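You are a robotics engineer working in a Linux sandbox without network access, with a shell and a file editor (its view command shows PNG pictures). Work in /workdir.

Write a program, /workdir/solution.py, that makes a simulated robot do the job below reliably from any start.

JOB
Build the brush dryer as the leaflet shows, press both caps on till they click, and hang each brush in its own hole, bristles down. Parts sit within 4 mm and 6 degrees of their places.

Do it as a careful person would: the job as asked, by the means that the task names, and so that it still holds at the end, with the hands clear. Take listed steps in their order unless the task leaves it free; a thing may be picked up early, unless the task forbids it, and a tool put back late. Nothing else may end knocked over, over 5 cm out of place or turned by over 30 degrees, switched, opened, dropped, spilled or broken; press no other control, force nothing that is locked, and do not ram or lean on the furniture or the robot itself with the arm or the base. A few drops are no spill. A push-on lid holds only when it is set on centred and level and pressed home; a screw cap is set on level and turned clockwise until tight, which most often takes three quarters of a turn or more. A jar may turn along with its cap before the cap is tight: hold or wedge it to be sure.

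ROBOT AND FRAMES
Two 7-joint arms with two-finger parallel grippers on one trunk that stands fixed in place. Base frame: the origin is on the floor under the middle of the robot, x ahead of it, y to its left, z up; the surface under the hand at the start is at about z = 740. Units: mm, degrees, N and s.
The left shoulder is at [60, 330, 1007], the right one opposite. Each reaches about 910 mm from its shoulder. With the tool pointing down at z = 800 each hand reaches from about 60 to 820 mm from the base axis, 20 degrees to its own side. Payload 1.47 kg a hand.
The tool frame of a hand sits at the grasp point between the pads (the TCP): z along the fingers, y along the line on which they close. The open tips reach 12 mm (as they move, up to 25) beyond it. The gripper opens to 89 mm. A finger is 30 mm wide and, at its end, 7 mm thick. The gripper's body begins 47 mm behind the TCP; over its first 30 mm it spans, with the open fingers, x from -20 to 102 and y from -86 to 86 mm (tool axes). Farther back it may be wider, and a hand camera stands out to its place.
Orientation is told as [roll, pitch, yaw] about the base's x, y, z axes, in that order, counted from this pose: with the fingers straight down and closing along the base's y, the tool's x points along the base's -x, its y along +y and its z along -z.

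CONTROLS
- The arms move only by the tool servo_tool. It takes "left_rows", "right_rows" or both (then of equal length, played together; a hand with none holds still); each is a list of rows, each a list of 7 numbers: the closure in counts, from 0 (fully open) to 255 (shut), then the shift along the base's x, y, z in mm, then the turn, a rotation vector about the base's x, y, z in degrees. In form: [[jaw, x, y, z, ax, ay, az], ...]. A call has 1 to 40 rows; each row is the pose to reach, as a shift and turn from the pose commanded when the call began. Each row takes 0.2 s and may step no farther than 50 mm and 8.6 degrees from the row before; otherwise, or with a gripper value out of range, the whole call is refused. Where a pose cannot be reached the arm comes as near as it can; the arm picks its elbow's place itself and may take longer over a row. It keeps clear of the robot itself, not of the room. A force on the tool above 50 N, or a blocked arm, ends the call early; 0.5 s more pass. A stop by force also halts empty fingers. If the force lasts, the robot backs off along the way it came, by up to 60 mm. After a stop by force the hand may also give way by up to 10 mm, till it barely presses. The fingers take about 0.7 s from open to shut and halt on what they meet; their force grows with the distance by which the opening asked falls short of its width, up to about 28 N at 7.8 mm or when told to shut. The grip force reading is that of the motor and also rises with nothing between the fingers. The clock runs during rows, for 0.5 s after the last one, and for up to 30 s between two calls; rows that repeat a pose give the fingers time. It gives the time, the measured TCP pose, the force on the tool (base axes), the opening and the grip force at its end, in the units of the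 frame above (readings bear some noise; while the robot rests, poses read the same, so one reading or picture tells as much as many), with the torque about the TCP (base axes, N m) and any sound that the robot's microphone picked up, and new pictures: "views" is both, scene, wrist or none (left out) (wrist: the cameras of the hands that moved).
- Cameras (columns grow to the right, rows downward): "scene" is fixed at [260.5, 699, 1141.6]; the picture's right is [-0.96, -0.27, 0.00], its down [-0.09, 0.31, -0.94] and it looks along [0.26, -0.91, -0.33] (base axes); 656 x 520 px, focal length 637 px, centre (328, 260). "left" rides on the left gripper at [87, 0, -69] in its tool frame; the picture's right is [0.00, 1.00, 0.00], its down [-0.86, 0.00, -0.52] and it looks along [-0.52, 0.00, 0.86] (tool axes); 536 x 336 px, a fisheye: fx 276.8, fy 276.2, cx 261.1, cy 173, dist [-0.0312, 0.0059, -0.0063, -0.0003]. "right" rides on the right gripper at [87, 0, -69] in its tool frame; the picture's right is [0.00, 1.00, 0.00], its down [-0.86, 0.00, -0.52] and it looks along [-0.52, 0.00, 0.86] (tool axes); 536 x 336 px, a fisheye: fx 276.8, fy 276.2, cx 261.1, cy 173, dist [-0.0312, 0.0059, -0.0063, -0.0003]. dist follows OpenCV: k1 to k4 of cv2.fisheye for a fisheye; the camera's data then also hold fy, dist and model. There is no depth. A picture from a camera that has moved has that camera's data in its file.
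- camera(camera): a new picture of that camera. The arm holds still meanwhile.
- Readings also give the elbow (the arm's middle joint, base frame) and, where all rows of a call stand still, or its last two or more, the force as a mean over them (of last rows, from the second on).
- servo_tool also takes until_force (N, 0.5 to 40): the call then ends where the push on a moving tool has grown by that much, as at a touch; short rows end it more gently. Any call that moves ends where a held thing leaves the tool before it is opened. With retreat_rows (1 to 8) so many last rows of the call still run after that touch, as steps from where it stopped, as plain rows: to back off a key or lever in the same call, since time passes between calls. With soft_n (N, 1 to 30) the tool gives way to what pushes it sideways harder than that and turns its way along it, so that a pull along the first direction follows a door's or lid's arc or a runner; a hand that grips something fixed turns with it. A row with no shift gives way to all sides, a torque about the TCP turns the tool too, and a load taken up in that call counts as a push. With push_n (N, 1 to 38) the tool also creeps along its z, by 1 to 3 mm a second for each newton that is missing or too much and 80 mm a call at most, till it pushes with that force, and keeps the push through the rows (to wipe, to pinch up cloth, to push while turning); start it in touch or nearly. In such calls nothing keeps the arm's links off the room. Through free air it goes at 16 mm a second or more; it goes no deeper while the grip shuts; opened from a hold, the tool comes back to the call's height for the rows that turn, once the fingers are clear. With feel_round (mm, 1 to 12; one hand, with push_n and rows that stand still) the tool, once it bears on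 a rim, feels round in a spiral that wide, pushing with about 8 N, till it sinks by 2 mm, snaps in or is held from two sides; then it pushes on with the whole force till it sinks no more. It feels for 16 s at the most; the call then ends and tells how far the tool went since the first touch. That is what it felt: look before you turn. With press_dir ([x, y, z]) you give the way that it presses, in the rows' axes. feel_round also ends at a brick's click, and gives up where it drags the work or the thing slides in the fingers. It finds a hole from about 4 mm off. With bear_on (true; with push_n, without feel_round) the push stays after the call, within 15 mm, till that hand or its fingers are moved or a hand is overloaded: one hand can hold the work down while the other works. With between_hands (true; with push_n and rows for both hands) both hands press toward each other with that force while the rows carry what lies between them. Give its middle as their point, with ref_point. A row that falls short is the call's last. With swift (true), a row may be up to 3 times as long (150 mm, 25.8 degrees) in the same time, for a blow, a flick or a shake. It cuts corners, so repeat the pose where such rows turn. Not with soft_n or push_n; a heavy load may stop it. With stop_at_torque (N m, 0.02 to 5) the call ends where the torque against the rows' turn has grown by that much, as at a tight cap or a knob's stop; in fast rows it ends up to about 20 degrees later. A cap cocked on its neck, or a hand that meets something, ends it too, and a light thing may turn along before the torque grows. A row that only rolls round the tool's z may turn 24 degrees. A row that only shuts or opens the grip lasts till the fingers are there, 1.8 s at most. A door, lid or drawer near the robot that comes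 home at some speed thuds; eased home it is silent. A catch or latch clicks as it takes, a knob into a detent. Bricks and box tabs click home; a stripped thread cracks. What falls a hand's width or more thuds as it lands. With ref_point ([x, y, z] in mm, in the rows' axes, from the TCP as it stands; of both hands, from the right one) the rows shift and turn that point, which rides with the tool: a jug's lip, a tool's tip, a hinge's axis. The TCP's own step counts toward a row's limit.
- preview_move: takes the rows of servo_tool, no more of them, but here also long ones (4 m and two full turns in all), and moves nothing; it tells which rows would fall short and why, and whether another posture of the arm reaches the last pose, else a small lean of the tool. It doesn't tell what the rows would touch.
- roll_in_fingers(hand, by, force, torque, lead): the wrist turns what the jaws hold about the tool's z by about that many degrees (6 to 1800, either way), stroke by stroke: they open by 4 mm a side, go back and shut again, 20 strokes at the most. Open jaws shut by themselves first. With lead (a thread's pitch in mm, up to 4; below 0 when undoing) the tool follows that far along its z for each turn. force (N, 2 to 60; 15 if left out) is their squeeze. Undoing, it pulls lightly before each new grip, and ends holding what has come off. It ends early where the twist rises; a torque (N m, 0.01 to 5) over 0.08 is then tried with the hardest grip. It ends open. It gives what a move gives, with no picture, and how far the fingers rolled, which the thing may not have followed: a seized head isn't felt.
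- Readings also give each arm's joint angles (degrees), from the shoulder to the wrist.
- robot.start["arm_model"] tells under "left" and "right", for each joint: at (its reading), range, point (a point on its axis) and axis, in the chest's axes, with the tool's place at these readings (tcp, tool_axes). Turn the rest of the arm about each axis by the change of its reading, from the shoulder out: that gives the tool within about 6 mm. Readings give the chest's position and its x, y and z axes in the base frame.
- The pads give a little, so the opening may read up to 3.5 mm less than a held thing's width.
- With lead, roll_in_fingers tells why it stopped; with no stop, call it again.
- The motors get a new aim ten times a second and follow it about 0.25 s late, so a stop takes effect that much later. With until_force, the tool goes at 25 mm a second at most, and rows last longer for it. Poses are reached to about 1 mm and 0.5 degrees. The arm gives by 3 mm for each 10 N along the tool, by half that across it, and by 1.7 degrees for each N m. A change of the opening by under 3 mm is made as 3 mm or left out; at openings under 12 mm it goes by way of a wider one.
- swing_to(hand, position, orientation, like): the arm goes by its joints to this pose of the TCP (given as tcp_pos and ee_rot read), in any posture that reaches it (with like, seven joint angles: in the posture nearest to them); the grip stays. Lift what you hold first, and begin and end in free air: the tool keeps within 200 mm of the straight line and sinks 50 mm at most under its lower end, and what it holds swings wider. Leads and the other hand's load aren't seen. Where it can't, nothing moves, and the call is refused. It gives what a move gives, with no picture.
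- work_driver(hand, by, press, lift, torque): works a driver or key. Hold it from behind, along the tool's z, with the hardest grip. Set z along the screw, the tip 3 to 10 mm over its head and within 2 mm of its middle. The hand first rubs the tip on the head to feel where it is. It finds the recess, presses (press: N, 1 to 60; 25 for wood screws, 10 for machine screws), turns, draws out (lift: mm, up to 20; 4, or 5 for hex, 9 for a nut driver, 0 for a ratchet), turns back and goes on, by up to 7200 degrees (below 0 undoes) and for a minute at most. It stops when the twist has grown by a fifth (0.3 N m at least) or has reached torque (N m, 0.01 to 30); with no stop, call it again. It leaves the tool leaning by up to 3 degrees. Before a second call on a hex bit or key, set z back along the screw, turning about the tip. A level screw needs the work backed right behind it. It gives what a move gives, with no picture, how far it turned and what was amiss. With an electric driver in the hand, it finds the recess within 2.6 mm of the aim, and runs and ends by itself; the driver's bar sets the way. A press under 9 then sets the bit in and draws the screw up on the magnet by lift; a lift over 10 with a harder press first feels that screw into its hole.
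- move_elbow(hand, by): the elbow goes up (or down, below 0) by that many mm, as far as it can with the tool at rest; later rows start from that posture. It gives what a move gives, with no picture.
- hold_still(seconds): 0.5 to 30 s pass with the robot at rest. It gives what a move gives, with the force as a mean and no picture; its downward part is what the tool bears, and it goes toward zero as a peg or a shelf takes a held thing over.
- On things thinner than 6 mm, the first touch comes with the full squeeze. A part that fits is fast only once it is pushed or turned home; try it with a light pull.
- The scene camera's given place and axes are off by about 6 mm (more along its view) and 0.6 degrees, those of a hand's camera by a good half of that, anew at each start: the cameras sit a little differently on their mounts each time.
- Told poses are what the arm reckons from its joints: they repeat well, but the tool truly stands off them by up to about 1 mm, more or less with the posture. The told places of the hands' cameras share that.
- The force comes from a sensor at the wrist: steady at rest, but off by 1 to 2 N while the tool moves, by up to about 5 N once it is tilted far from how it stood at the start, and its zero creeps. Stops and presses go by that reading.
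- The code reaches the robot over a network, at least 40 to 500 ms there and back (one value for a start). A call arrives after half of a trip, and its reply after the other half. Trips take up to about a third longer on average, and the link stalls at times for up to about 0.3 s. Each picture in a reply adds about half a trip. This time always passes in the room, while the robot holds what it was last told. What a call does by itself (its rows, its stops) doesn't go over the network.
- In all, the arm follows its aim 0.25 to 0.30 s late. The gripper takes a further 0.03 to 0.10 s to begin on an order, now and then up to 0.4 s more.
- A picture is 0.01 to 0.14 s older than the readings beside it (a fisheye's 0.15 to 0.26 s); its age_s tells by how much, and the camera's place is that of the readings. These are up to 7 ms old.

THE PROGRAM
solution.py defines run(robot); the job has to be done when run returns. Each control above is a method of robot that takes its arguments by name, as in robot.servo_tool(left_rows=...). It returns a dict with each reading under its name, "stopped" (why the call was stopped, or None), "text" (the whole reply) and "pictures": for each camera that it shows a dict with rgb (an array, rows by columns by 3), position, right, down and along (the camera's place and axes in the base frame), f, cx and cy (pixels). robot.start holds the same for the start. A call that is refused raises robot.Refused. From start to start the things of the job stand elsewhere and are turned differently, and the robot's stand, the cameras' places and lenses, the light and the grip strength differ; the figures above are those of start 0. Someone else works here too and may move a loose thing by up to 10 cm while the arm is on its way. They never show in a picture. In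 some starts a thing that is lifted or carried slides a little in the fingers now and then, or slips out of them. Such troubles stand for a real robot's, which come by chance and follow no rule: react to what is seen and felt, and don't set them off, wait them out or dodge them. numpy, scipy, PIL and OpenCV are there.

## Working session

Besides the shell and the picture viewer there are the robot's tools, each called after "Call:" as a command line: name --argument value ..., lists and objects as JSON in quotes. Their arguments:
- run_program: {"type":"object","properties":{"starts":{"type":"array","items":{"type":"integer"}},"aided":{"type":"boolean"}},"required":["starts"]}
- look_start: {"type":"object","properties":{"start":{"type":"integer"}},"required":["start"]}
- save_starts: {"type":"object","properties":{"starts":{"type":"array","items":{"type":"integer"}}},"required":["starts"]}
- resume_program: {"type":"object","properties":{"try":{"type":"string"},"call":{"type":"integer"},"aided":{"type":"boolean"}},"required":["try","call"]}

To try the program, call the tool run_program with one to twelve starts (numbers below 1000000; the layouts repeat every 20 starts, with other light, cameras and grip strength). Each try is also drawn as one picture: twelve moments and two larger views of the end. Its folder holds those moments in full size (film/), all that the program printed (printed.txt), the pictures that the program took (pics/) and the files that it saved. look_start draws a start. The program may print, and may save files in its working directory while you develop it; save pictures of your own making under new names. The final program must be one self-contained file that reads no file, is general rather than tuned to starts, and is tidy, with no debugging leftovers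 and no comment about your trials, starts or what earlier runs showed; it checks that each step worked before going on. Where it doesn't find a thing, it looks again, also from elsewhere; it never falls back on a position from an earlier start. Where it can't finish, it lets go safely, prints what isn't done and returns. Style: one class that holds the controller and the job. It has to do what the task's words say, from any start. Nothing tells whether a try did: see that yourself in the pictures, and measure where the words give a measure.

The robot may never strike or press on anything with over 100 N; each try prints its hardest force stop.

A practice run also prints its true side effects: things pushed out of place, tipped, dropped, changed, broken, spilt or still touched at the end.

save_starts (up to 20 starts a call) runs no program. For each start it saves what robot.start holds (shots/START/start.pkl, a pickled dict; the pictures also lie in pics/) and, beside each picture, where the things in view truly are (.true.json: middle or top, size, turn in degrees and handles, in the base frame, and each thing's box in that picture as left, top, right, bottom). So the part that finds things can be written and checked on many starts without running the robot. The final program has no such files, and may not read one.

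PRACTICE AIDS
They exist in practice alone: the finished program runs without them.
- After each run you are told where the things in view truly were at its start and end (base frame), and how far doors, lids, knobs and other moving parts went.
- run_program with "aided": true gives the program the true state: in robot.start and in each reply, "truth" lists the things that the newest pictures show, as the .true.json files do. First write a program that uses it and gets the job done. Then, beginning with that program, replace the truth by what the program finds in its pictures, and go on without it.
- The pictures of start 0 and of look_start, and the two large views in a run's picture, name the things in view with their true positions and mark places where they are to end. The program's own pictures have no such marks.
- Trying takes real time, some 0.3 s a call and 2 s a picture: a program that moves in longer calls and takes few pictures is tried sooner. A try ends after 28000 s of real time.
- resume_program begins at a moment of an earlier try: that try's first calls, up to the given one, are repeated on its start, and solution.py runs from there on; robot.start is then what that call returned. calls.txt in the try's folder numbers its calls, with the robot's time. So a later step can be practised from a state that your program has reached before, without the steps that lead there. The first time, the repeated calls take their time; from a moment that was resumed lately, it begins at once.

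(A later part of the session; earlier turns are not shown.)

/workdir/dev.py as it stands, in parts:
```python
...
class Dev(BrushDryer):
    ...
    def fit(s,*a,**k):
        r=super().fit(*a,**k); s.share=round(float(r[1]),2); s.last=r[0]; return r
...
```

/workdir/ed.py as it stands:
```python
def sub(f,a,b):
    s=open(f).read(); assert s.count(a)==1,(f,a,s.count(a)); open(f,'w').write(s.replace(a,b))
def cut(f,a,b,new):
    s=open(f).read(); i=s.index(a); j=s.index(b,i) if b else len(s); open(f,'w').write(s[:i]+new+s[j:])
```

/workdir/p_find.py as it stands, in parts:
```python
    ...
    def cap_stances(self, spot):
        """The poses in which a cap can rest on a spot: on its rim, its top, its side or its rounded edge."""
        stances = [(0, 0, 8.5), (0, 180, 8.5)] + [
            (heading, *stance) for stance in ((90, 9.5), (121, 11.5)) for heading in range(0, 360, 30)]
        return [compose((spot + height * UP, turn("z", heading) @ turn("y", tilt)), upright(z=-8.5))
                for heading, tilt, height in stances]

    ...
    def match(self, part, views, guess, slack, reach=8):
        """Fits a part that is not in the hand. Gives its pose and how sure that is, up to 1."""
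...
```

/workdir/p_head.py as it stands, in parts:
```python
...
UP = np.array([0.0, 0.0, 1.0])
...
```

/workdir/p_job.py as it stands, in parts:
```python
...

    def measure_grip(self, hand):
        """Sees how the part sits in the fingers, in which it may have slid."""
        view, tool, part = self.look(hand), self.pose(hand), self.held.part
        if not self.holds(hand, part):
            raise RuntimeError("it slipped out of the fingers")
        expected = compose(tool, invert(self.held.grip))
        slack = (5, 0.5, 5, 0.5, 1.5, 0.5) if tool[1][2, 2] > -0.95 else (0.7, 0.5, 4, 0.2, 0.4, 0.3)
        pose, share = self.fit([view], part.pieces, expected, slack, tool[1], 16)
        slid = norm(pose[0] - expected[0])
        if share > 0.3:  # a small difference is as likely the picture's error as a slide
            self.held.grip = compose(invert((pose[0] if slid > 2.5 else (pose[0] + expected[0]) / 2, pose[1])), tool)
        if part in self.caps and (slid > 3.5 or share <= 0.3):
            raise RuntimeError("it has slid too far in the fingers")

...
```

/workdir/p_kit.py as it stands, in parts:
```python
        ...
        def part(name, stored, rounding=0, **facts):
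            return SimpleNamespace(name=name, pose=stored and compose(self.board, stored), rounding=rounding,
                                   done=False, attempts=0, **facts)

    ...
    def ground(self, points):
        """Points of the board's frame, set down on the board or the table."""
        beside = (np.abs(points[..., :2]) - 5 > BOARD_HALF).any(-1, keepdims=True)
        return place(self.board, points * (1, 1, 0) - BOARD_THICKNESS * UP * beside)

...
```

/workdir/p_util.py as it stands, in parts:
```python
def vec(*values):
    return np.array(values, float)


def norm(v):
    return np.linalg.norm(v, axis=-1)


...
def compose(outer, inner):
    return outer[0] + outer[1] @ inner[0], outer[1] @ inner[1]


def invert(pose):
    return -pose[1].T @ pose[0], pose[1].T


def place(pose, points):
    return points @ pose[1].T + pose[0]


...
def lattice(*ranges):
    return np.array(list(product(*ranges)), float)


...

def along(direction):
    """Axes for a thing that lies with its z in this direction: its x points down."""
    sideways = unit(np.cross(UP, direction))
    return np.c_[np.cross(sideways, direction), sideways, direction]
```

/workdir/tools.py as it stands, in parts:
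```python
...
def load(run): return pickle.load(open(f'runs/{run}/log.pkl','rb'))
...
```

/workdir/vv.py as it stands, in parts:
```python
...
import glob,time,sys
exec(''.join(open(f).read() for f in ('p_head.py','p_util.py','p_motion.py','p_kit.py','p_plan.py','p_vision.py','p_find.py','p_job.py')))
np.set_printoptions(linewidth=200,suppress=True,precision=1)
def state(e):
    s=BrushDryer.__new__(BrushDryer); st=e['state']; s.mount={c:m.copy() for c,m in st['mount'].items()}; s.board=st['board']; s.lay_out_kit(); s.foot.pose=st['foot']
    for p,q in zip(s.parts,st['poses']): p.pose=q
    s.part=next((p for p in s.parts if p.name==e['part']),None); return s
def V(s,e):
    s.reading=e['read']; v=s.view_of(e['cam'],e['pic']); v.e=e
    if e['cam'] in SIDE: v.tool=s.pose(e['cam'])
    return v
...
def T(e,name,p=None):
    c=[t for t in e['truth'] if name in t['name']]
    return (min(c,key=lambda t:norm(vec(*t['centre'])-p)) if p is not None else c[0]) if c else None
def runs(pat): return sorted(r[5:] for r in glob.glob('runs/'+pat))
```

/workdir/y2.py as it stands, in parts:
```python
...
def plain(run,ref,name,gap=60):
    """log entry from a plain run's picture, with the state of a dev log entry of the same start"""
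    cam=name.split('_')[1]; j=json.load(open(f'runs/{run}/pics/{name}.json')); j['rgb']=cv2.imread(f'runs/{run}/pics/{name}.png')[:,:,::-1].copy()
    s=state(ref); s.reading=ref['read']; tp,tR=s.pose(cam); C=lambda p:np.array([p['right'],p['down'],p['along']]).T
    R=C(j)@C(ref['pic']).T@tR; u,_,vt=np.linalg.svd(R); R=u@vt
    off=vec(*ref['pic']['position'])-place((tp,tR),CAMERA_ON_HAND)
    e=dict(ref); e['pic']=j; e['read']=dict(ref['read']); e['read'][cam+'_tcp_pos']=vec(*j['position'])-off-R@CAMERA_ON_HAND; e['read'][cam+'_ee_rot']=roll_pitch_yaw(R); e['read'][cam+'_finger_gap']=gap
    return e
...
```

```bash
cd /workdir && cat > y5.py <<'E'
from y2 import *
D=pickle.load(open('v/capex.pkl','rb'))
L=load('032_start102'); ref=[e for e in L if e['tag']=='examine'][0]
for names,xy,yaw in ((('168','173','176'),(409,243),92),(('219','225','228'),(413,245),92),(('444','448','452'),(384,294),-122+180),(('489','493','497'),(395,288),58),(('543','548','551'),(395,288),58)):
    D.append(dict(run='031_102',G=[plain('031_start102',ref,n+'_left') for n in names],t=dict(centre=[*xy,749],tilt=90,yaw=-yaw+0 if 0 else yaw),mid=vec(*xy,749),some=3))
rng=np.random.default_rng(0); k=int(sys.argv[1]); n0=0
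for i,o in enumerate(D):
    t=o['t']
    if t and t['tilt']<10:
        n0+=1
        if n0%5: continue
    if o['some']==2 or i%2!=k: continue
    s=state(o['G'][0]); vs=[V(s,e) for e in o['G']]; p=s.part
    c=vec(*t['centre']) if t else o['mid']
    if c[2]>800: continue
    a=rng.uniform(0,7); spot=s.ground(place(invert(s.board),c+vec(np.cos(a),np.sin(a),0)*(7 if t else 0)))
    t0=time.time(); F=[s.match(p,vs,g,(4,4,.5,.2,.2,15),6) for d in lattice((0,-5,5),(0,-5,5),(0,)) for g in s.cap_stances(spot+d)]
    b0=max(F[:26],key=lambda f:f[1]); b=max(F,key=lambda f:f[1]); other=max([f for f in F if f[0][1][:,2]@b[0][1][:,2]<.85],key=lambda f:f[1])
    print(o['run'][:3],o['run'][9:],t and (t['tilt'],t['yaw']),'one',round(float(b0[1]),2),'nine',round(float(b[1]),2),'other',round(float(other[1]),2),t and place(b[0],8.5*UP)-c,b[0][1][:,2]*10,f'{time.time()-t0:.0f}s',flush=True)
E
(python3 y5.py 0 > v/o0.txt &  python3 y5.py 1 > v/o1.txt; wait); cat v/o0.txt v/o1.txt | sort -k3,3
```

```text
024 1 (0, 150.0) one 0.34 nine 0.67 other 0.41 [ 0.8  0.5 -0.9] [-0. -0. 10.] 8s
024 13 (0, 117.0) one 0.42 nine 0.7 other 0.41 [ 0.9 -0.4 -0.6] [-0.  0. 10.] 8s
024 4 (0, 93.0) one 0.68 nine 0.68 other 0.38 [-0.3  0.3  0.7] [-0.  0. 10.] 8s
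024 7 (0, 129.0) one 0.37 nine 0.61 other 0.38 [-0.3  0.5 -0.7] [-0.  0. 10.] 7s
029 40 (0, 177.0) one 0.41 nine 0.84 other 0.41 [-0.5  0.3  0.6] [-0. -0. 10.] 7s
029 45 (0, -105.0) one 0.38 nine 0.71 other 0.44 [-0.9 -0.9 -0.5] [ 0.  0. 10.] 8s
029 53 (0, 117.0) one 0.37 nine 0.78 other 0.46 [ 1.6  0.  -1. ] [-0.  0. 10.] 8s
029 56 (0, -117.0) one 0.43 nine 0.74 other 0.46 [ 0.6  0.6 -0.5] [ 0.  0. 10.] 7s
030 60 (0, -95.0) one 0.36 nine 0.77 other 0.42 [-0.4  0.4  0.9] [-0. -0. 10.] 7s
030 63 (0, -175.0) one 0.38 nine 0.72 other 0.46 [ 0.1  0.1 -0.7] [ 0.  0. 10.] 8s
030 66 (0, -25.0) one 0.39 nine 0.57 other 0.45 [-0.5  0.2 -0.5] [-0. -0. 10.] 8s
030 68 (0, 41.0) one 0.35 nine 0.74 other 0.4 [-0.6  0.2 -0.6] [-0.  0. 10.] 7s
030 74 (0, 78.0) one 0.32 nine 0.82 other 0.37 [0.7 0.6 0.1] [-0.  0. 10.] 7s
029 42 (121, 65.0) one 0.33 nine 0.87 other 0.39 [ 1.1 -0.2 -0.6] [ 8.4  1.5 -5.2] 8s
029 42 (121, 65.0) one 0.34 nine 0.86 other 0.42 [ 0.8 -0.3 -0.7] [ 8.3  2.1 -5.2] 7s
029 48 (180, 171.0) one 0.42 nine 0.76 other 0.46 [ 0.  -0.5  0.3] [  0.  -0. -10.] 7s
029 53 (180, -55.0) one 0.2 nine 0.92 other 0.38 [1.1 0.5 0.2] [  0.  -0. -10.] 7s
029 53 (180, -55.0) one 0.35 nine 0.92 other 0.43 [1.2 0.4 0.2] [  0.  -0. -10.] 8s
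029 53 (180, -55.0) one 0.48 nine 0.92 other 0.48 [1.  0.5 0.1] [  0.  -0. -10.] 8s
023 2 (90, 92.0) one 0.3 nine 0.89 other 0.42 [-0.5 -0.1  0.7] [-10.   -0.4  -0. ] 8s
024 18 (90, -90.0) one 0.4 nine 0.84 other 0.43 [-0.1  0.1  0.2] [-10.    0.2  -0. ] 8s
029 42 (90, 92.0) one 0.28 nine 0.84 other 0.5 [0.6 0.3 0.4] [-10.    0.1  -0. ] 8s
030 62 (90, 88.0) one 0.38 nine 0.86 other 0.48 [-0.2  0.6  0.5] [-10.    0.5  -0. ] 8s
030 62 (90, 92.0) one 0.41 nine 0.85 other 0.5 [-0.3  0.   0.5] [-10.   -0.2  -0. ] 7s
030 69 (90, -89.0) one 0.32 nine 0.85 other 0.43 [0.7 0.3 0.1] [-10.   0.  -0.] 8s
032 102 (90, 92.0) one 0.43 nine 0.82 other 0.43 [-0.4  0.7  0.1] [-10.   -0.3  -0. ] 8s
032 118 (90, -90.0) one 0.41 nine 0.82 other 0.43 [0.  0.  0.4] [-10.    0.2  -0. ] 8s
032 122 (90, 92.0) one 0.35 nine 0.89 other 0.36 [ 0.1 -0.6  0.4] [-10.   -0.6   0. ] 7s
032 129 (90, -89.0) one 0.4 nine 0.81 other 0.46 [0.3 0.1 0.3] [-10.   -0.1  -0. ] 8s
032 129 (90, -89.0) one 0.46 nine 0.86 other 0.46 [ 0.2 -0.   0.4] [-10.    0.2  -0. ] 8s
031  (90, 58) one 0.35 nine 0.8 other 0.57 [-0.3  0.4  0.2] [ 8.6 -5.1 -0. ] 7s
031  (90, 58) one 0.41 nine 0.8 other 0.5 [-0.4  0.3  0.1] [ 8.4 -5.4  0. ] 8s
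031  (90, 58) one 0.42 nine 0.77 other 0.51 [ 1.3 -0.4  0.3] [ 8.7 -4.9 -0. ] 7s
031  (90, 92) one 0.35 nine 0.83 other 0.46 [-0.6  1.2  0.3] [-10.   -0.3  -0. ] 7s
031  (90, 92) one 0.45 nine 0.86 other 0.4 [0.2 0.  0.2] [-10.   0.  -0.] 7s
024 9 None one 0.18 nine 0.32 other 0.28 None [-9.9 -1.4  0. ] 8s
029 42 None one 0.09 nine 0.23 other 0.17 None [-6.8 -5.3 -5.2] 8s
029 42 None one 0.11 nine 0.22 other 0.17 None [-7.8  3.6 -5.1] 8s
029 42 None one 0.13 nine 0.24 other 0.22 None [-4.  -7.6 -5.1] 8s
029 42 None one 0.13 nine 0.31 other 0.28 None [ 9.9 -1.3  0. ] 7s
029 42 None one 0.16 nine 0.19 other 0.15 None [ 8.7 -4.9  0. ] 7s
029 42 None one 0.17 nine 0.32 other 0.27 None [ 8.6  5.2 -0. ] 7s
029 42 None one 0.22 nine 0.22 other 0.2 None [-8.  6. -0.] 8s
029 44 None one 0.05 nine 0.07 other 0.07 None [ 2.6  8.2 -5.2] 8s
029 44 None one 0.05 nine 0.09 other 0.08 None [-8.5  1.2 -5.2] 7s
029 44 None one 0.06 nine 0.1 other 0.09 None [-8.4  1.6 -5.2] 7s
029 44 None one 0.11 nine 0.11 other 0.11 None [ 7.9  3.2 -5.2] 7s
029 44 None one 0.15 nine 0.21 other 0.17 None [-8.4 -5.4 -0. ] 7s
029 44 None one 0.19 nine 0.21 other 0.21 None [ 8.2  2.4 -5.2] 7s
029 44 None one 0.19 nine 0.22 other 0.2 None [ 8.8 -4.8  0. ] 7s
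029 44 None one 0.21 nine 0.23 other 0.22 None [-10.    0.2  -0. ] 7s
029 44 None one 0.26 nine 0.26 other 0.23 None [ 7.5  6.6 -0. ] 7s
029 48 None one 0.25 nine 0.32 other 0.27 None [9.3 3.6 0. ] 8s
029 48 None one 0.27 nine 0.36 other 0.34 None [ 7.9 -6.2  0. ] 7s
029 48 None one 0.27 nine 0.39 other 0.37 None [-9.1  4.1 -0. ] 8s
029 48 None one 0.29 nine 0.33 other 0.31 None [-7.9  6.1 -0. ] 7s
029 48 None one 0.31 nine 0.37 other 0.3 None [ 8.5 -0.7 -5.2] 7s
029 48 None one 0.31 nine 0.37 other 0.35 None [-8.9  4.5 -0. ] 7s
029 48 None one 0.42 nine 0.48 other 0.43 None [-10.    0.5   0. ] 7s
029 53 None one 0.34 nine 0.35 other 0.33 None [ 9.  -4.4  0. ] 7s
```

```bash
cd /workdir
cat > y6.py <<'E'
from vv import *
k=int(sys.argv[1]); rows=[]
for i,r in enumerate(runs('02[349]*')+runs('03[02]*')):
    if i%2!=k: continue
    for e in load(r):
        if e['tag']!='measure_grip' or not e['truth'] or not e['state']['grip']: continue
        s=state(e); v=V(s,e); p=s.part; tool=v.tool
        if abs(e['read'][e['cam']+'_finger_gap']-p.width)>4: continue
        exp=compose(tool,invert(e['state']['grip'])); slack=(5,.5,5,.5,1.5,.5) if tool[1][2,2]>-.95 else (.7,.5,4,.2,.4,.3)
        key={'post':'square post','cap':'post cap','rail':'brush rail'}.get(p.name.split()[-1],p.name.split()[0]); mid=np.mean(p.block,1); t=T(e,key,place(exp,mid))
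        if not t: continue
        F=[s.fit([v],p.pieces,exp,slack,tool[1],R) for R in (4,16)]+[s.fit([v],p.pieces,(exp[0]-UP*d,exp[1]),slack,tool[1],5) for d in (3,6,9)]
        rows.append((r,p.name,tool[1][2,2]>-.95,place(exp,mid)-t['centre'],[(f[1],place(f[0],mid)-t['centre']) for f in F]))
pickle.dump(rows,open(f'v/g{k}.pkl','wb'))
E
(python3 y6.py 0 &  python3 y6.py 1; wait); python3 - <<'E'
import pickle,numpy as np
np.set_printoptions(suppress=True,precision=1)
R=pickle.load(open('/workdir/v/g0.pkl','rb'))+pickle.load(open('/workdir/v/g1.pkl','rb')); print(len(R))
for r,n,lv,d,F in R:
    E=[np.linalg.norm(f[1]) for f in F]
    if np.linalg.norm(d)>2.6 or E[1]>2.6 or E[0]>2.6 or min(F[0][0],F[1][0])<.5: print(r[:3],r[9:],n,int(lv),d,' '.join(f'{f[0]:.2f}/{e:.1f}' for f,e in zip(F,E)))
E
```

```text
322
023 0 left post 0 [ 0.4 -0.4  0.1] 0.85/1.1 0.73/4.8 0.78/2.7 0.67/7.5 0.67/10.3
023 0 right post 0 [ 2.  -0.1 -0.2] 0.62/2.7 0.58/2.4 0.62/2.7 0.53/6.3 0.60/10.1
023 0 purple brush 1 [-2.6 -0.7 -0.2] 0.89/1.2 0.89/1.2 0.77/1.5 0.76/2.8 0.74/4.3
024 1 black brush 1 [-1.1  0.3  2.4] 0.76/0.8 0.77/0.8 0.77/0.8 0.77/0.8 0.59/1.5
024 11 left post 0 [3.5 1.  1.4] 0.72/3.6 0.75/6.6 0.68/3.0 0.60/8.5 0.59/9.2
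024 11 red brush 1 [-2.8 -0.1  2.6] 0.90/0.3 0.90/0.3 0.89/0.3 0.80/1.4 0.63/5.1
024 18 right post 0 [3.  0.3 0. ] 0.73/2.6 0.74/2.6 0.77/3.6 0.72/7.6 0.69/10.4
024 4 left post 0 [0.7 0.5 0.4] 0.83/1.2 0.77/3.3 0.72/2.5 0.66/7.2 0.60/9.8
024 6 left post 0 [2.6 0.5 0.5] 0.87/2.3 0.88/2.4 0.71/3.3 0.66/7.3 0.63/10.4
024 6 purple brush 1 [1.1 0.5 3.4] 0.85/2.2 0.85/2.2 0.84/2.2 0.84/2.2 0.85/2.2
024 8 left post 0 [-0.1  0.4 -0.5] 0.85/0.5 0.78/3.5 0.79/3.5 0.68/8.3 0.68/8.5
029 53 right post 0 [2.6 0.8 0.1] 0.87/2.1 0.87/2.1 0.78/3.8 0.70/8.1 0.70/8.2
030 60 left post 0 [ 1.3 -1.2 -0.7] 0.83/1.5 0.71/3.7 0.73/3.7 0.68/8.2 0.71/11.0
030 62 left post 0 [ 1.3  0.5 -0.6] 0.86/0.8 0.80/4.3 0.72/3.1 0.71/7.8 0.62/11.2
030 62 left cap 0 [0.  0.9 1.7] 0.96/0.8 0.65/6.8 0.92/0.8 0.56/4.0 0.61/6.0
030 62 black brush 1 [0.6 0.8 3.3] 0.64/3.0 0.84/0.7 0.83/1.2 0.82/0.8 0.80/0.7
030 64 red brush 1 [-2.3  1.6 -0.9] 0.75/1.3 0.75/1.4 0.69/3.4 0.57/8.2 0.56/8.2
030 66 left post 0 [ 0.4  0.6 -0.3] 0.85/0.9 0.84/3.7 0.73/2.1 0.74/7.0 0.75/10.2
030 66 right post 0 [ 1.2 -0.3  1. ] 0.89/1.4 0.86/2.9 0.78/3.0 0.78/3.0 0.62/9.3
030 72 black brush 1 [ 2.3 -0.1 -2.4] 0.64/2.0 0.83/0.5 0.60/3.7 0.59/4.5 0.58/5.1
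032 122 right post 0 [ 1.6 -0.3  0.1] 0.81/2.0 0.77/4.5 0.65/2.3 0.58/8.6 0.64/9.7
024 10 right post 0 [ 3.2  0.3 -0.2] 0.67/2.9 0.85/6.5 0.68/2.9 0.59/9.3 0.63/9.5
024 3 left post 0 [ 3.8  0.3 -0.6] 0.59/4.0 0.77/5.9 0.60/4.0 0.54/7.5 0.58/11.3
024 3 right post 0 [ 1.9 -0.9 -0.8] 0.69/3.0 0.80/1.6 0.70/3.1 0.61/7.2 0.61/9.7
024 5 right post 0 [-0.1 -0.6  0.1] 0.79/1.3 0.67/4.7 0.72/3.6 0.65/6.0 0.64/9.8
024 5 left cap 0 [-4.5  0.1 -7.6] 0.78/6.5 0.81/6.4 0.58/13.4 0.50/15.6 0.51/20.5
024 9 right cap 0 [-2.6  0.3  5.9] 0.36/6.2 0.88/3.1 0.32/5.0 0.78/3.7 0.81/4.3
029 43 right post 0 [ 1.2  0.5 21.4] 0.52/21.9 0.59/27.2 0.60/18.5 0.65/14.6 0.66/13.0
029 43 right post 0 [ 1.1  0.8 26.4] 0.59/26.2 0.47/29.2 0.59/21.6 0.59/20.3 0.60/18.5
029 43 right post 0 [ 0.8  0.4 29.2] 0.51/30.1 0.51/30.1 0.58/26.0 0.62/22.7 0.62/19.7
029 43 right post 0 [ 0.7  1.  29.3] 0.54/30.6 0.52/30.5 0.58/25.3 0.60/25.1 0.59/21.6
029 43 right post 0 [ 2.1  0.7 30. ] 0.61/30.7 0.49/30.5 0.61/25.3 0.63/25.1 0.61/24.8
029 43 right post 0 [-0.5  0.1 -6.9] 0.67/7.6 0.78/3.6 0.65/11.2 0.65/11.2 0.51/16.8
029 43 rail 0 [-1.  -1.4  0.8] 0.28/1.6 0.29/3.1 0.28/1.8 0.33/4.4 0.32/4.6
029 43 rail 0 [-0.6 -1.1  0.3] 0.27/1.4 0.26/2.5 0.26/1.5 0.31/4.7 0.33/4.8
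029 43 rail 0 [-0.5 -0.5  0.5] 0.27/1.1 0.27/2.5 0.27/1.2 0.34/4.5 0.34/4.6
029 43 rail 0 [0.3 0.3 0.2] 0.48/4.2 0.46/4.2 0.48/4.6 0.48/4.8 0.40/6.7
029 43 rail 0 [ 0.7  1.1 -4.6] 0.49/5.3 0.45/5.0 0.50/5.4 0.40/7.7 0.43/8.5
029 50 left post 0 [-0.9 -1.3 22.7] 0.51/23.6 0.62/27.2 0.55/21.0 0.50/17.3 0.53/13.3
029 50 left post 0 [-0.4 -0.4 26.3] 0.58/25.5 0.58/25.5 0.57/25.4 0.63/18.8 0.67/17.9
029 50 left post 0 [-0.7 -1.5 25.7] 0.63/25.2 0.62/25.2 0.73/20.3 0.72/19.4 0.72/18.0
029 50 left post 0 [-1.  -0.7 25.6] 0.62/25.5 0.62/25.5 0.68/20.8 0.79/18.5 0.76/18.4
029 50 left post 0 [-0.1 -1.4 25.3] 0.55/24.6 0.53/24.6 0.62/21.8 0.57/20.9 0.62/19.6
029 56 right post 0 [-1.8 -0.1 23. ] 0.51/22.2 0.57/27.8 0.54/20.5 0.53/17.1 0.52/14.1
030 61 right post 0 [ 0.9  0.1 -0.8] 0.88/0.6 0.80/3.4 0.81/3.6 0.71/7.9 0.64/10.6
030 61 yellow brush 1 [-1.5  0.9 -4.8] 0.66/4.0 0.87/0.4 0.64/4.7 0.66/6.3 0.62/7.3
030 63 right post 0 [ 2.2  1.  -0.9] 0.68/3.1 0.65/3.2 0.67/3.3 0.62/7.5 0.60/10.8
030 65 right post 0 [2.6 0.3 0.3] 0.78/2.5 0.70/6.0 0.68/3.2 0.58/8.3 0.64/10.6
030 65 right post 0 [ 2.5 -0.3  5.4] 0.79/5.0 0.80/5.5 0.79/4.9 0.76/2.7 0.67/3.3
030 65 right post 0 [ 2.4 -0.7  4.7] 0.74/5.2 0.74/6.5 0.76/4.4 0.65/3.5 0.65/3.5
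030 65 right post 0 [ 2.8 -0.7  5.3] 0.79/4.8 0.74/6.3 0.79/4.7 0.74/2.8 0.68/3.7
030 67 black brush 1 [-0.5 -0.3 -2.8] 0.80/1.5 0.79/1.5 0.80/1.5 0.62/2.2 0.62/4.1
030 67 teal brush 1 [-1.  -0.4 -1. ] 0.63/1.8 0.59/2.7 0.59/2.8 0.56/3.8 0.59/3.8
032 118 right cap 1 [ 3.2 -0.3 -0.6] 0.64/11.2 1.00/0.5 1.00/0.7 1.00/0.9 0.76/16.6
032 129 left post 0 [ 1.   0.3 -0.6] 0.82/1.0 0.82/4.0 0.73/2.6 0.69/6.9 0.63/11.0
```

```bash
cd /workdir && python3 - <<'E'
from ed import *
sub('p_job.py' if 'def measure_grip' in open('p_job.py').read() else 'p_find.py',"""        pose, share = self.fit([view], part.pieces, expected, slack, tool[1], 16)
""","""        pose, share = surest(self.fit([view], part.pieces, expected, slack, tool[1], reach) for reach in (4, 8, 16))
""")
sub('p_util.py','def along(direction):','''def surest(fits):
    """The best of several fits, each a pose and how sure it is."""
    return max(fits, key=lambda fit: fit[1])


def along(direction):''')
E
grep -n "def " p_find.py p_job.py p_plan.py p_vision.py | cut -c1-60 | tr '\n' ';'; python3 - <<'E'
import pickle,numpy as np
D=pickle.load(open('/workdir/v/lost.pkl','rb'))
for i,o in enumerate(D):
    t=o['t']; b=o['G'][-1]['state']['board'][0]
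    print(i,o['run'][:3],o['run'][9:],o['G'][0]['part'],len(o['G']),len(o['X']),t and ((np.array(t['centre'])-b).round().tolist(),t['yaw'],t['tilt']),o['found'])
E
```

```text
p_find.py:4:    def view_from(self, hand, point, axes):;p_find.py:12:    def views_from(self, stations):;p_find.py:22:    def survey(self, ahead=0):;p_find.py:26:    def rough_board(self, views):;p_find.py:48:    def fit_board(self, views, calibrate=False);p_find.py:74:    def screened(self, view, things):;p_find.py:76:        def patch(pose, block):;p_find.py:85:    def cap_spots(self, views):;p_find.py:104:    def streaks(self, part, views):;p_find.py:122:    def cap_stances(self, spot):;p_find.py:129:    def guesses(self, part, views):;p_find.py:140:    def shading(self, views, pose):;p_find.py:157:    def match(self, part, views, guess, slack,;p_find.py:169:    def examine(self, part, guesses):;p_find.py:186:    def find(self, part):;p_find.py:201:    def find_kit(self):;p_job.py:4:    def holds(self, hand, part):;p_job.py:7:    def measure_base(self, hand, part):;p_job.py:19:    def measure_grip(self, hand):;p_job.py:33:    def take(self, hand, part, grip):;p_job.py:49:    def lower(self, hand, target, by):;p_job.py:54:    def insert(self, hand, part, seat):;p_job.py:56:        def above(clearance):;p_job.py:76:    def release(self, hand):;p_job.py:83:    def let_go(self):;p_job.py:102:    def lay_down(self, part):;p_job.py:121:    def press(self, cap):;p_job.py:146:    def calm_view(self, hand):;p_job.py:156:    def seen_in_seat(self, part, view):;p_job.py:162:    def confirm(self, part):;p_job.py:168:    def caps_done(self):;p_job.py:171:    def attach(self, part):;p_job.py:194:    def inspect(self):;p_job.py:207:    def next_part(self):;p_job.py:216:    def attempt(self, name, step, *arguments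):;p_job.py:223:    def build(self):;p_job.py:230:    def run(self):;p_plan.py:5:    def finger_blocks(gap):;p_plan.py:12:    def hand_points(self, gap):;p_plan.py:19:    def room(self, hand, points, without=None):;p_plan.py:29:    def rest(self, hand):;p_plan.py:32:    def go(self, hand, pose, gap=None):;p_plan.py:58:    def hands_for(self, point):;p_plan.py:62:    def choose(self, hand, part, poses, gap):;p_plan.py:76:    def plan(self, part, grasps, targets, raise;p_vision.py:4:    def view_of(self, camera, picture):;p_vision.py:21:    def look(self, camera):;p_vision.py:25:    def eye(self, view):;p_vision.py:28:    def pixels(self, view, points):;p_vision.py:39:    def sample(view, pixels):;p_vision.py:46:    def tint(light):;p_vision.py:50:    def looks_like(self, light, material, lee;p_vision.py:56:    def outline(self, view, shape, pose):;p_vision.py:72:    def edges(self, view, shape, pose, reach);p_vision.py:96:    def fit(self, views, pieces, guess, slack;p_vision.py:105:        def posed(change):;p_vision.py:110:        def misses(change):;0 029 40 rail 10 3 ([-37.0, -0.0, 17.0], -90.0, 0) (array([481.09563259, -55.10500766, 758.08982674]), array([[ 0.99999448,  0.00264857,  0.00200528],
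       [-0.0026425 ,  0.99999194, -0.00302164],
       [-0.00201327,  0.00301633,  0.99999342]]))
1 029 41 right post 10 3 ([55.0, -118.0, 60.0], -90.0, 0) (array([ 522.79539774, -173.38098853,  753.28266207]), array([[-1.37321452e-01, -9.90524396e-01, -2.05911811e-03],
       [ 9.90494651e-01, -1.37333414e-01,  7.73814644e-03],
       [-7.94760855e-03, -9.76931972e-04,  9.99967940e-01]]))
2 029 42 left post 10 3 ([55.0, 119.0, 60.0], -90.0, 0) (array([623.33286737, 163.95209504, 752.80700185]), array([[-0.04226   ,  0.99910239,  0.00291523],
       [-0.99910581, -0.04225601, -0.00141691],
       [-0.00129245, -0.0029725 ,  0.99999475]]))
3 029 42 right post 10 3 ([54.0, -115.0, 60.0], -90.0, 0) (array([623.23772505, -72.62423335, 753.17349051]), array([[-3.26282204e-02, -9.99467130e-01,  9.25310361e-04],
       [ 9.99464429e-01, -3.26257877e-02,  2.53247910e-03],
       [-2.50094063e-03,  1.00744508e-03,  9.99996365e-01]]))
4 029 43 left post 10 3 ([-104.0, 85.0, 54.0], -90.0, 0) (array([463.63866833,  80.54738816, 747.16056949]), array([[ 0.99632179,  0.08568336,  0.00112237],
       [-0.0856583 ,  0.99621973, -0.01445331],
       [-0.00235654,  0.01430401,  0.99989492]]))
5 029 43 right post 10 3 ([33.0, -118.0, 67.0], -95.0, 4) (array([ 604.83714968, -123.35289082,  759.47451902]), array([[-0.99049964, -0.12227699, -0.06291905],
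       [ 0.12129601, -0.99243075,  0.01919599],
       [-0.06479003,  0.01138179,  0.99783401]]))
6 029 43 rail 10 3 ([-36.0, 0.0, 17.0], -91.0, 0) (array([531.95429914,  -3.82598438, 757.90183153]), array([[ 0.99993678,  0.01099234, -0.00236879],
       [-0.01099788,  0.99993678, -0.0023407 ],
       [ 0.00234291,  0.0023666 ,  0.99999445]]))
7 029 44 rail 10 3 ([-38.0, -0.0, 17.0], -90.0, 0) (array([430.39084666, -54.75800647, 758.08311342]), array([[ 0.99998538,  0.00437285, -0.00318164],
       [-0.00438053,  0.9999875 , -0.00241022],
       [ 0.00317106,  0.00242412,  0.99999203]]))
8 029 45 right post 10 3 ([-104.0, -84.0, 54.0], -90.0, 0) (array([ 513.49029274, -190.67362168,  747.38540721]), array([[ 9.99915730e-01,  1.00007716e-02,  8.27756143e-03],
       [-9.99790942e-03,  9.99949945e-01, -3.87085480e-04],
       [-8.28101825e-03,  3.04294551e-04,  9.99965665e-01]]))
9 029 46 left post 10 3 ([55.0, 118.0, 60.0], -90.0, 0) []
10 029 47 rail 10 3 ([55.0, -0.0, 97.0], -90.0, 0) (array([473.17601139,  94.70908862, 838.64947419]), array([[ 0.99988931, -0.00214413, -0.01472294],
       [ 0.00208765,  0.99999041, -0.00385063],
       [ 0.01473106,  0.00381947,  0.9998842 ]]))
11 029 48 left post 10 3 ([-105.0, 93.0, 55.0], -90.0, 10) (array([413.02088862,  28.57657438, 748.05822008]), array([[ 0.07047254, -0.99749732,  0.00571911],
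       [ 0.98360155,  0.07044274,  0.16602952],
       [-0.16601687, -0.0060752 ,  0.9861042 ]]))
12 029 50 left post 10 3 ([29.0, 119.0, 67.0], -84.0, 4) (array([600.33621823, 114.34088924, 759.7045819 ]), array([[ 0.05250468,  0.99689679, -0.05865185],
       [-0.9983964 ,  0.05115758, -0.02423894],
       [-0.02116323,  0.05983046,  0.99798419]]))
13 029 50 right post 10 3 ([113.0, -109.0, 19.0], -86.0, 114) []
14 029 53 left post 10 3 ([54.0, 118.0, 60.0], -90.0, 0) (array([573.27114825, 212.76904618, 752.98362683]), array([[-0.04169877,  0.99912326,  0.0037311 ],
       [-0.99912939, -0.04170327,  0.00113757],
       [ 0.00129217, -0.00368042,  0.99999239]]))
15 029 56 left post 10 3 ([-76.0, 84.0, 28.0], -92.0, 80) (array([388.26807679, 130.58250952, 765.25261259]), array([[ 0.18307213,  0.03572484,  0.98245017],
       [-0.01306394,  0.99933969, -0.03390463],
       [-0.98301268, -0.00662768,  0.18341795]]))
16 029 56 rail 10 3 ([55.0, -0.0, 97.0], -90.0, 0) (array([573.07056343,  44.95636806, 837.90785074]), array([[ 0.99995244,  0.00580451, -0.00783736],
       [-0.0058378 ,  0.99997401, -0.00423135],
       [ 0.0078126 ,  0.0042769 ,  0.99996033]]))
17 030 60 black brush 10 3 ([49.0, 143.0, 24.0], 130.0, 99) (array([554.57575976,  58.49526802, 774.28411372]), array([[ 0.16297328, -0.83906101, -0.51905331],
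       [-0.53064331, -0.51806038,  0.67084359],
       [-0.83177965,  0.16610259, -0.52967211]]))
18 030 60 red brush 10 3 ([-18.0, -115.0, 14.0], 76.0, 83) (array([ 483.82786323, -161.44065003,  759.90375299]), array([[ 1.45941335e-01,  4.37860472e-01,  8.87118557e-01],
       [-6.01942252e-04,  8.96758649e-01, -4.42519563e-01],
       [-9.89293063e-01,  6.40479018e-02,  1.31137721e-01]]))
19 030 60 purple brush 10 3 ([-17.0, 208.0, 17.0], -89.0, 90) (array([483.15486399, 152.17656237, 765.2203989 ]), array([[-0.00230699, -0.00444026,  0.99998748],
       [-0.02506913,  0.99967612,  0.00438104],
       [-0.99968306, -0.02505871, -0.00241755]]))
20 030 60 yellow brush 10 3 ([-15.0, -165.0, 16.0], 88.0, 90) (array([ 480.70296782, -220.0096458 ,  765.23200611]), array([[-0.01439772, -0.0015721 ,  0.99989511],
       [ 0.02521796,  0.9996801 ,  0.00193488],
       [-0.99957829,  0.02524317, -0.01435347]]))
21 030 61 black brush 10 3 ([55.0, 53.0, 121.0], -120.0, 0) (array([421.34897717, 139.116537  , 765.71016632]), array([[ 0.01046911,  0.08190436,  0.99658521],
       [-0.00706416,  0.99662101, -0.08183309],
       [-0.99992024, -0.00618331,  0.01101232]]))
22 030 61 red brush 10 3 ([-24.0, -204.0, 18.0], 90.0, 91) (array([ 425.7568376 , -259.27614551,  765.89787153]), array([[-0.00800047,  0.01377355,  0.99987313],
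       [ 0.00490695,  0.99989364, -0.01373457],
       [-0.99995596,  0.00479644, -0.00806721]]))
23 030 61 yellow brush 10 3 ([-12.0, -165.0, 16.0], 90.0, 90) (array([ 434.67824538, -220.533799  ,  764.25183492]), array([[-0.00906442, -0.00345126,  0.99995296],
       [ 0.02888249,  0.99957592,  0.00371177],
       [-0.99954171,  0.02891478, -0.0089609 ]]))
24 030 62 pink brush 10 3 ([54.0, 86.0, 118.0], -123.0, 0) (array([622.50091837, 133.55302601, 852.44876126]), array([[-8.65236104e-01, -5.01364332e-01,  5.38965511e-04],
       [ 5.01363759e-01, -8.65236110e-01, -9.24793398e-04],
       [ 9.29990847e-04, -5.29946863e-04,  9.99999427e-01]]))
25 030 62 black brush 10 3 ([-16.0, 126.0, 17.0], -65.0, 82) (array([535.64076577, 166.74387063, 762.197176  ]), array([[ 0.15121308, -0.30017657,  0.94182198],
       [ 0.02977537,  0.9537286 ,  0.29919088],
       [-0.98805265, -0.01719848,  0.15315411]]))
26 030 62 teal brush 10 3 ([11.0, 67.0, 71.0], -78.0, 32) (array([570.87313025, 113.25959315, 804.07394491]), array([[ 0.84934325,  0.05102535,  0.52536887],
       [-0.06929407,  0.99748128,  0.01514674],
       [-0.52327275, -0.04926973,  0.85073975]]))
27 030 62 red brush 10 3 ([15.0, -150.0, 9.0], -89.0, 87) (array([ 564.59642827, -104.48228302,  755.62552506]), array([[ 0.06593045, -0.04136186,  0.99696659],
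       [-0.0211059 ,  0.99885915,  0.04283614],
       [-0.99760098, -0.02386608,  0.06498225]]))
28 030 62 purple brush 10 3 ([-26.0, 138.0, 10.0], -83.0, 86) (array([524.75490629, 181.78062009, 756.27951224]), array([[ 0.07958027, -0.12412288,  0.98907052],
       [-0.00852885,  0.99209627,  0.12518882],
       [-0.99679197, -0.01839819,  0.07789266]]))
29 030 62 yellow brush 10 3 ([-11.0, -167.0, 16.0], 89.0, 90) (array([ 535.92124462, -121.25675966,  764.07479324]), array([[-0.0056037 ,  0.00514143,  0.99997108],
       [ 0.01523492,  0.99987116, -0.00505555],
       [-0.99986824,  0.01520615, -0.00568131]]))
30 030 63 pink brush 10 3 ([55.0, 88.0, 118.0], -78.0, 0) (array([622.93225751,  82.4234406 , 852.15969242]), array([[-9.33007523e-01,  3.59856048e-01,  7.66125877e-04],
       [-3.59849660e-01, -9.33000202e-01,  4.34104600e-03],
       [ 2.27694726e-03,  3.77453844e-03,  9.99990284e-01]]))
31 030 63 purple brush 10 3 ([-94.0, -51.0, 7.0], -96.0, 90) (array([491.62172119, -57.87424153, 754.83582377]), array([[ 0.01055396, -0.10369619, -0.99455302],
       [-0.014168  , -0.99452408,  0.10354282],
       [-0.99984393,  0.01299804, -0.01196534]]))
32 030 64 teal brush 10 3 ([19.0, 143.0, 14.0], 89.0, 90) (array([470.37623743,  89.41061644, 761.58176427]), array([[ 1.92114375e-02, -9.97641856e-04,  9.99814946e-01],
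       [ 8.55549932e-02,  9.96333238e-01, -6.49770909e-04],
       [-9.96148214e-01,  8.55516439e-02,  1.92263470e-02]]))
33 030 64 red brush 10 3 ([-66.0, -15.0, 8.0], 165.0, 90) (array([396.61163593, -85.96649089, 756.59028979]), array([[ 0.01451649, -0.96418842,  0.26482063],
       [-0.00968596,  0.26470051,  0.96428203],
       [-0.99984772, -0.01656303, -0.00549657]]))
34 030 65 pink brush 10 3 ([76.0, 151.0, 15.0], 100.0, 94) (array([679.70048853,  41.63958495, 764.07936667]), array([[-0.06306983, -0.22593991,  0.9720974 ],
       [-0.00129151,  0.97405425,  0.22631094],
       [-0.99800828,  0.01301792, -0.06172524]]))
35 030 65 black brush 10 3 ([55.0, 53.0, 121.0], -99.0, 0) (array([656.12457476,  30.98504194, 738.88955212]), array([[-0.63297268, -0.12889525, -0.76336859],
       [ 0.00369209, -0.98653387,  0.16351543],
       [-0.77416533,  0.10068237,  0.62492488]]))
36 030 65 teal brush 10 3 ([56.0, 18.0, 120.0], -35.0, 0) (array([672.60348681, -88.20400365, 938.18866772]), array([[-0.78475321, -0.61945195,  0.02101634],
       [-0.61904531,  0.7850184 ,  0.02300053],
       [-0.03074593,  0.00503967, -0.99951453]]))
37 030 65 red brush 10 3 ([41.0, -148.0, 11.0], -90.0, 89) (array([ 641.92011481, -252.96630398,  757.63497304]), array([[ 1.38963108e-02, -6.50587740e-03,  9.99882276e-01],
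       [ 8.35816124e-04,  9.99978559e-01,  6.49488775e-03],
       [-9.99903092e-01,  7.45462750e-04,  1.39014505e-02]]))
38 030 66 pink brush 10 3 ([77.0, 154.0, 25.0], 98.0, 102) (array([583.11990687, 193.61361767, 775.69758226]), array([[-0.16930249, -0.43453468,  0.8845995 ],
       [-0.12380025,  0.89982365,  0.41831913],
       [-0.97775772, -0.03869117, -0.20613788]]))
39 030 67 pink brush 10 3 ([-7.0, 140.0, 31.0], -11.0, 71) (array([410.10807764, 221.62352188, 775.45146669]), array([[-0.0391685 , -0.99903473, -0.01988568],
       [ 0.32955388, -0.03170295,  0.94360435],
       [-0.94332395,  0.03040616,  0.33047753]]))
40 030 67 teal brush 10 3 ([-17.0, 167.0, 20.0], -90.0, 81) (array([383.74099582, 262.12461755, 765.26234279]), array([[ 0.16011186,  0.07882939,  0.9839462 ],
       [-0.00725033,  0.99687314, -0.07868524],
       [-0.98707225,  0.00546451,  0.16018275]]))
41 030 67 red brush 10 3 ([12.0, -198.0, 20.0], 110.0, 83) (array([ 412.10173605, -110.5041549 ,  766.72960502]), array([[ 0.08223134, -0.43444256,  0.89693794],
       [ 0.12302909,  0.8975272 ,  0.42344866],
       [-0.98899032,  0.07552871,  0.12725394]]))
42 030 67 purple brush 10 3 ([-1.0, 113.0, 7.0], -10.0, 90) (array([412.48974127, 188.16009726, 755.70489901]), array([[-0.13257617, -0.97653102,  0.16973725],
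       [ 0.0164419 ,  0.16905861,  0.98546885],
       [-0.99103644,  0.13344049, -0.00635712]]))
43 030 68 pink brush 10 3 ([-17.0, -207.0, 21.0], -90.0, 90) (array([ 486.00263027, -262.18980865,  768.76494237]), array([[ 0.00317656,  0.00145624,  0.99999389],
       [ 0.02643706,  0.99964929, -0.00153972],
       [-0.99964543,  0.02644179,  0.00313694]]))
44 030 68 teal brush 10 3 ([-25.0, 144.0, 11.0], -85.0, 86) (array([476.94749783,  88.90646092, 757.34770632]), array([[ 0.08300647, -0.01573549,  0.99642477],
       [-0.0189203 ,  0.99967022,  0.01736288],
       [-0.99636938, -0.02029389,  0.08268138]]))
45 030 68 red brush 10 3 ([-22.0, -184.0, 8.0], 90.0, 90) (array([ 477.3407893 , -239.15779206,  755.50965708]), array([[ 0.01086477, -0.00520298,  0.99992744],
       [-0.02044951,  0.99977617,  0.00542439],
       [-0.99973185, -0.02050696,  0.01075594]]))
46 030 68 purple brush 10 3 ([32.0, 250.0, 7.0], -4.0, 90) (array([550.98861828, 214.16883988, 756.40751138]), array([[-0.08108912,  0.99380553, -0.07599426],
       [ 0.02052611, -0.0745641 , -0.99700495],
       [-0.99649548, -0.08240612, -0.01435263]]))
47 030 69 black brush 10 3 ([-42.0, -44.0, 16.0], -162.0, 83) (array([532.82213875,  18.14344589, 761.36755488]), array([[ 0.00594392,  0.94920347, -0.31460682],
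       [-0.11896552, -0.31170681, -0.94270147],
       [-0.99288059,  0.04303071,  0.11106973]]))
48 030 69 teal brush 10 3 ([-33.0, 125.0, 14.0], 117.0, 84) (array([521.70597924, 167.83600528, 759.90630026]), array([[ 0.11364394, -0.25098956,  0.96129563],
       [ 0.03103512,  0.96798859,  0.2490681 ],
       [-0.99303669,  0.00152885,  0.11779553]]))
49 030 69 red brush 10 3 ([-15.0, -250.0, 18.0], -90.0, 90) (array([ 535.83403644, -204.38313533,  766.06572282]), array([[ 0.00152527, -0.00850684,  0.99996265],
       [-0.04529843,  0.99893676,  0.00856721],
       [-0.99897233, -0.04530981,  0.0011383 ]]))
50 030 69 purple brush 10 3 ([-4.0, 116.0, 19.0], 135.0, 84) (array([554.29651386, 149.83760498, 765.85635332]), array([[ 0.10705519, -0.74449472,  0.65898922],
       [ 0.03661405,  0.66530075,  0.74567709],
       [-0.99357868, -0.05570034,  0.09848287]]))
51 030 72 black brush 10 3 ([-22.0, 227.0, 26.0], 114.0, 84) (array([479.33562688, 171.33744592, 768.7388728 ]), array([[ 0.14729712,  0.08761668,  0.98520398],
       [-0.12284147,  0.98997744, -0.06967526],
       [-0.98143443, -0.11076094,  0.15658379]]))
52 030 72 teal brush 10 3 ([-92.0, -35.0, 9.0], -68.0, 90) (array([440.91410501, -83.3408285 , 756.92238651]), array([[ 0.0210097 ,  0.37305608, -0.92757089],
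       [-0.0434531 , -0.92655825, -0.37363304],
       [-0.99883453,  0.04815575, -0.00325627]]))
53 030 72 red brush 10 3 ([48.0, -149.0, 10.0], 93.0, 92) (array([ 645.46900762, -205.08272408,  751.81920253]), array([[-9.83553307e-02, -3.37006198e-02, -9.94580563e-01],
       [ 1.41371020e-04, -9.99426886e-01,  3.38508535e-02],
       [-9.95151350e-01,  3.18880702e-03,  9.83037262e-02]]))
54 030 72 purple brush 10 3 ([-8.0, 118.0, 12.0], 150.0, 94) (array([501.75560444,  48.88948193, 761.27298847]), array([[-0.02206438, -0.88486347,  0.46532763],
       [-0.08417082,  0.46543259,  0.88107195],
       [-0.99620703, -0.0197267 , -0.08474916]]))
55 030 72 yellow brush 10 3 ([-14.0, -167.0, 16.0], -87.0, 90) (array([ 483.00367657, -220.92475775,  764.23640427]), array([[-0.01020503, -0.01686262,  0.99980574],
       [-0.01816903,  0.99969586,  0.01667532],
       [-0.99978285, -0.01799532, -0.0105083 ]]))
56 030 74 black brush 10 3 ([-28.0, 226.0, 26.0], 85.0, 86) (array([422.56954573, 169.68745082, 772.15378172]), array([[ 0.06038001,  0.01973538,  0.99798035],
       [-0.02568672,  0.99950415, -0.01821141],
       [-0.9978449 , -0.02453524,  0.060857  ]]))
57 030 74 red brush 10 3 ([-18.0, -184.0, 8.0], 90.0, 90) (array([ 432.51489743, -238.18052208,  755.36906717]), array([[ 0.00664814, -0.00526577,  0.99996404],
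       [ 0.03081698,  0.99951224,  0.00505851],
       [-0.99950293,  0.03078224,  0.00680718]]))
```

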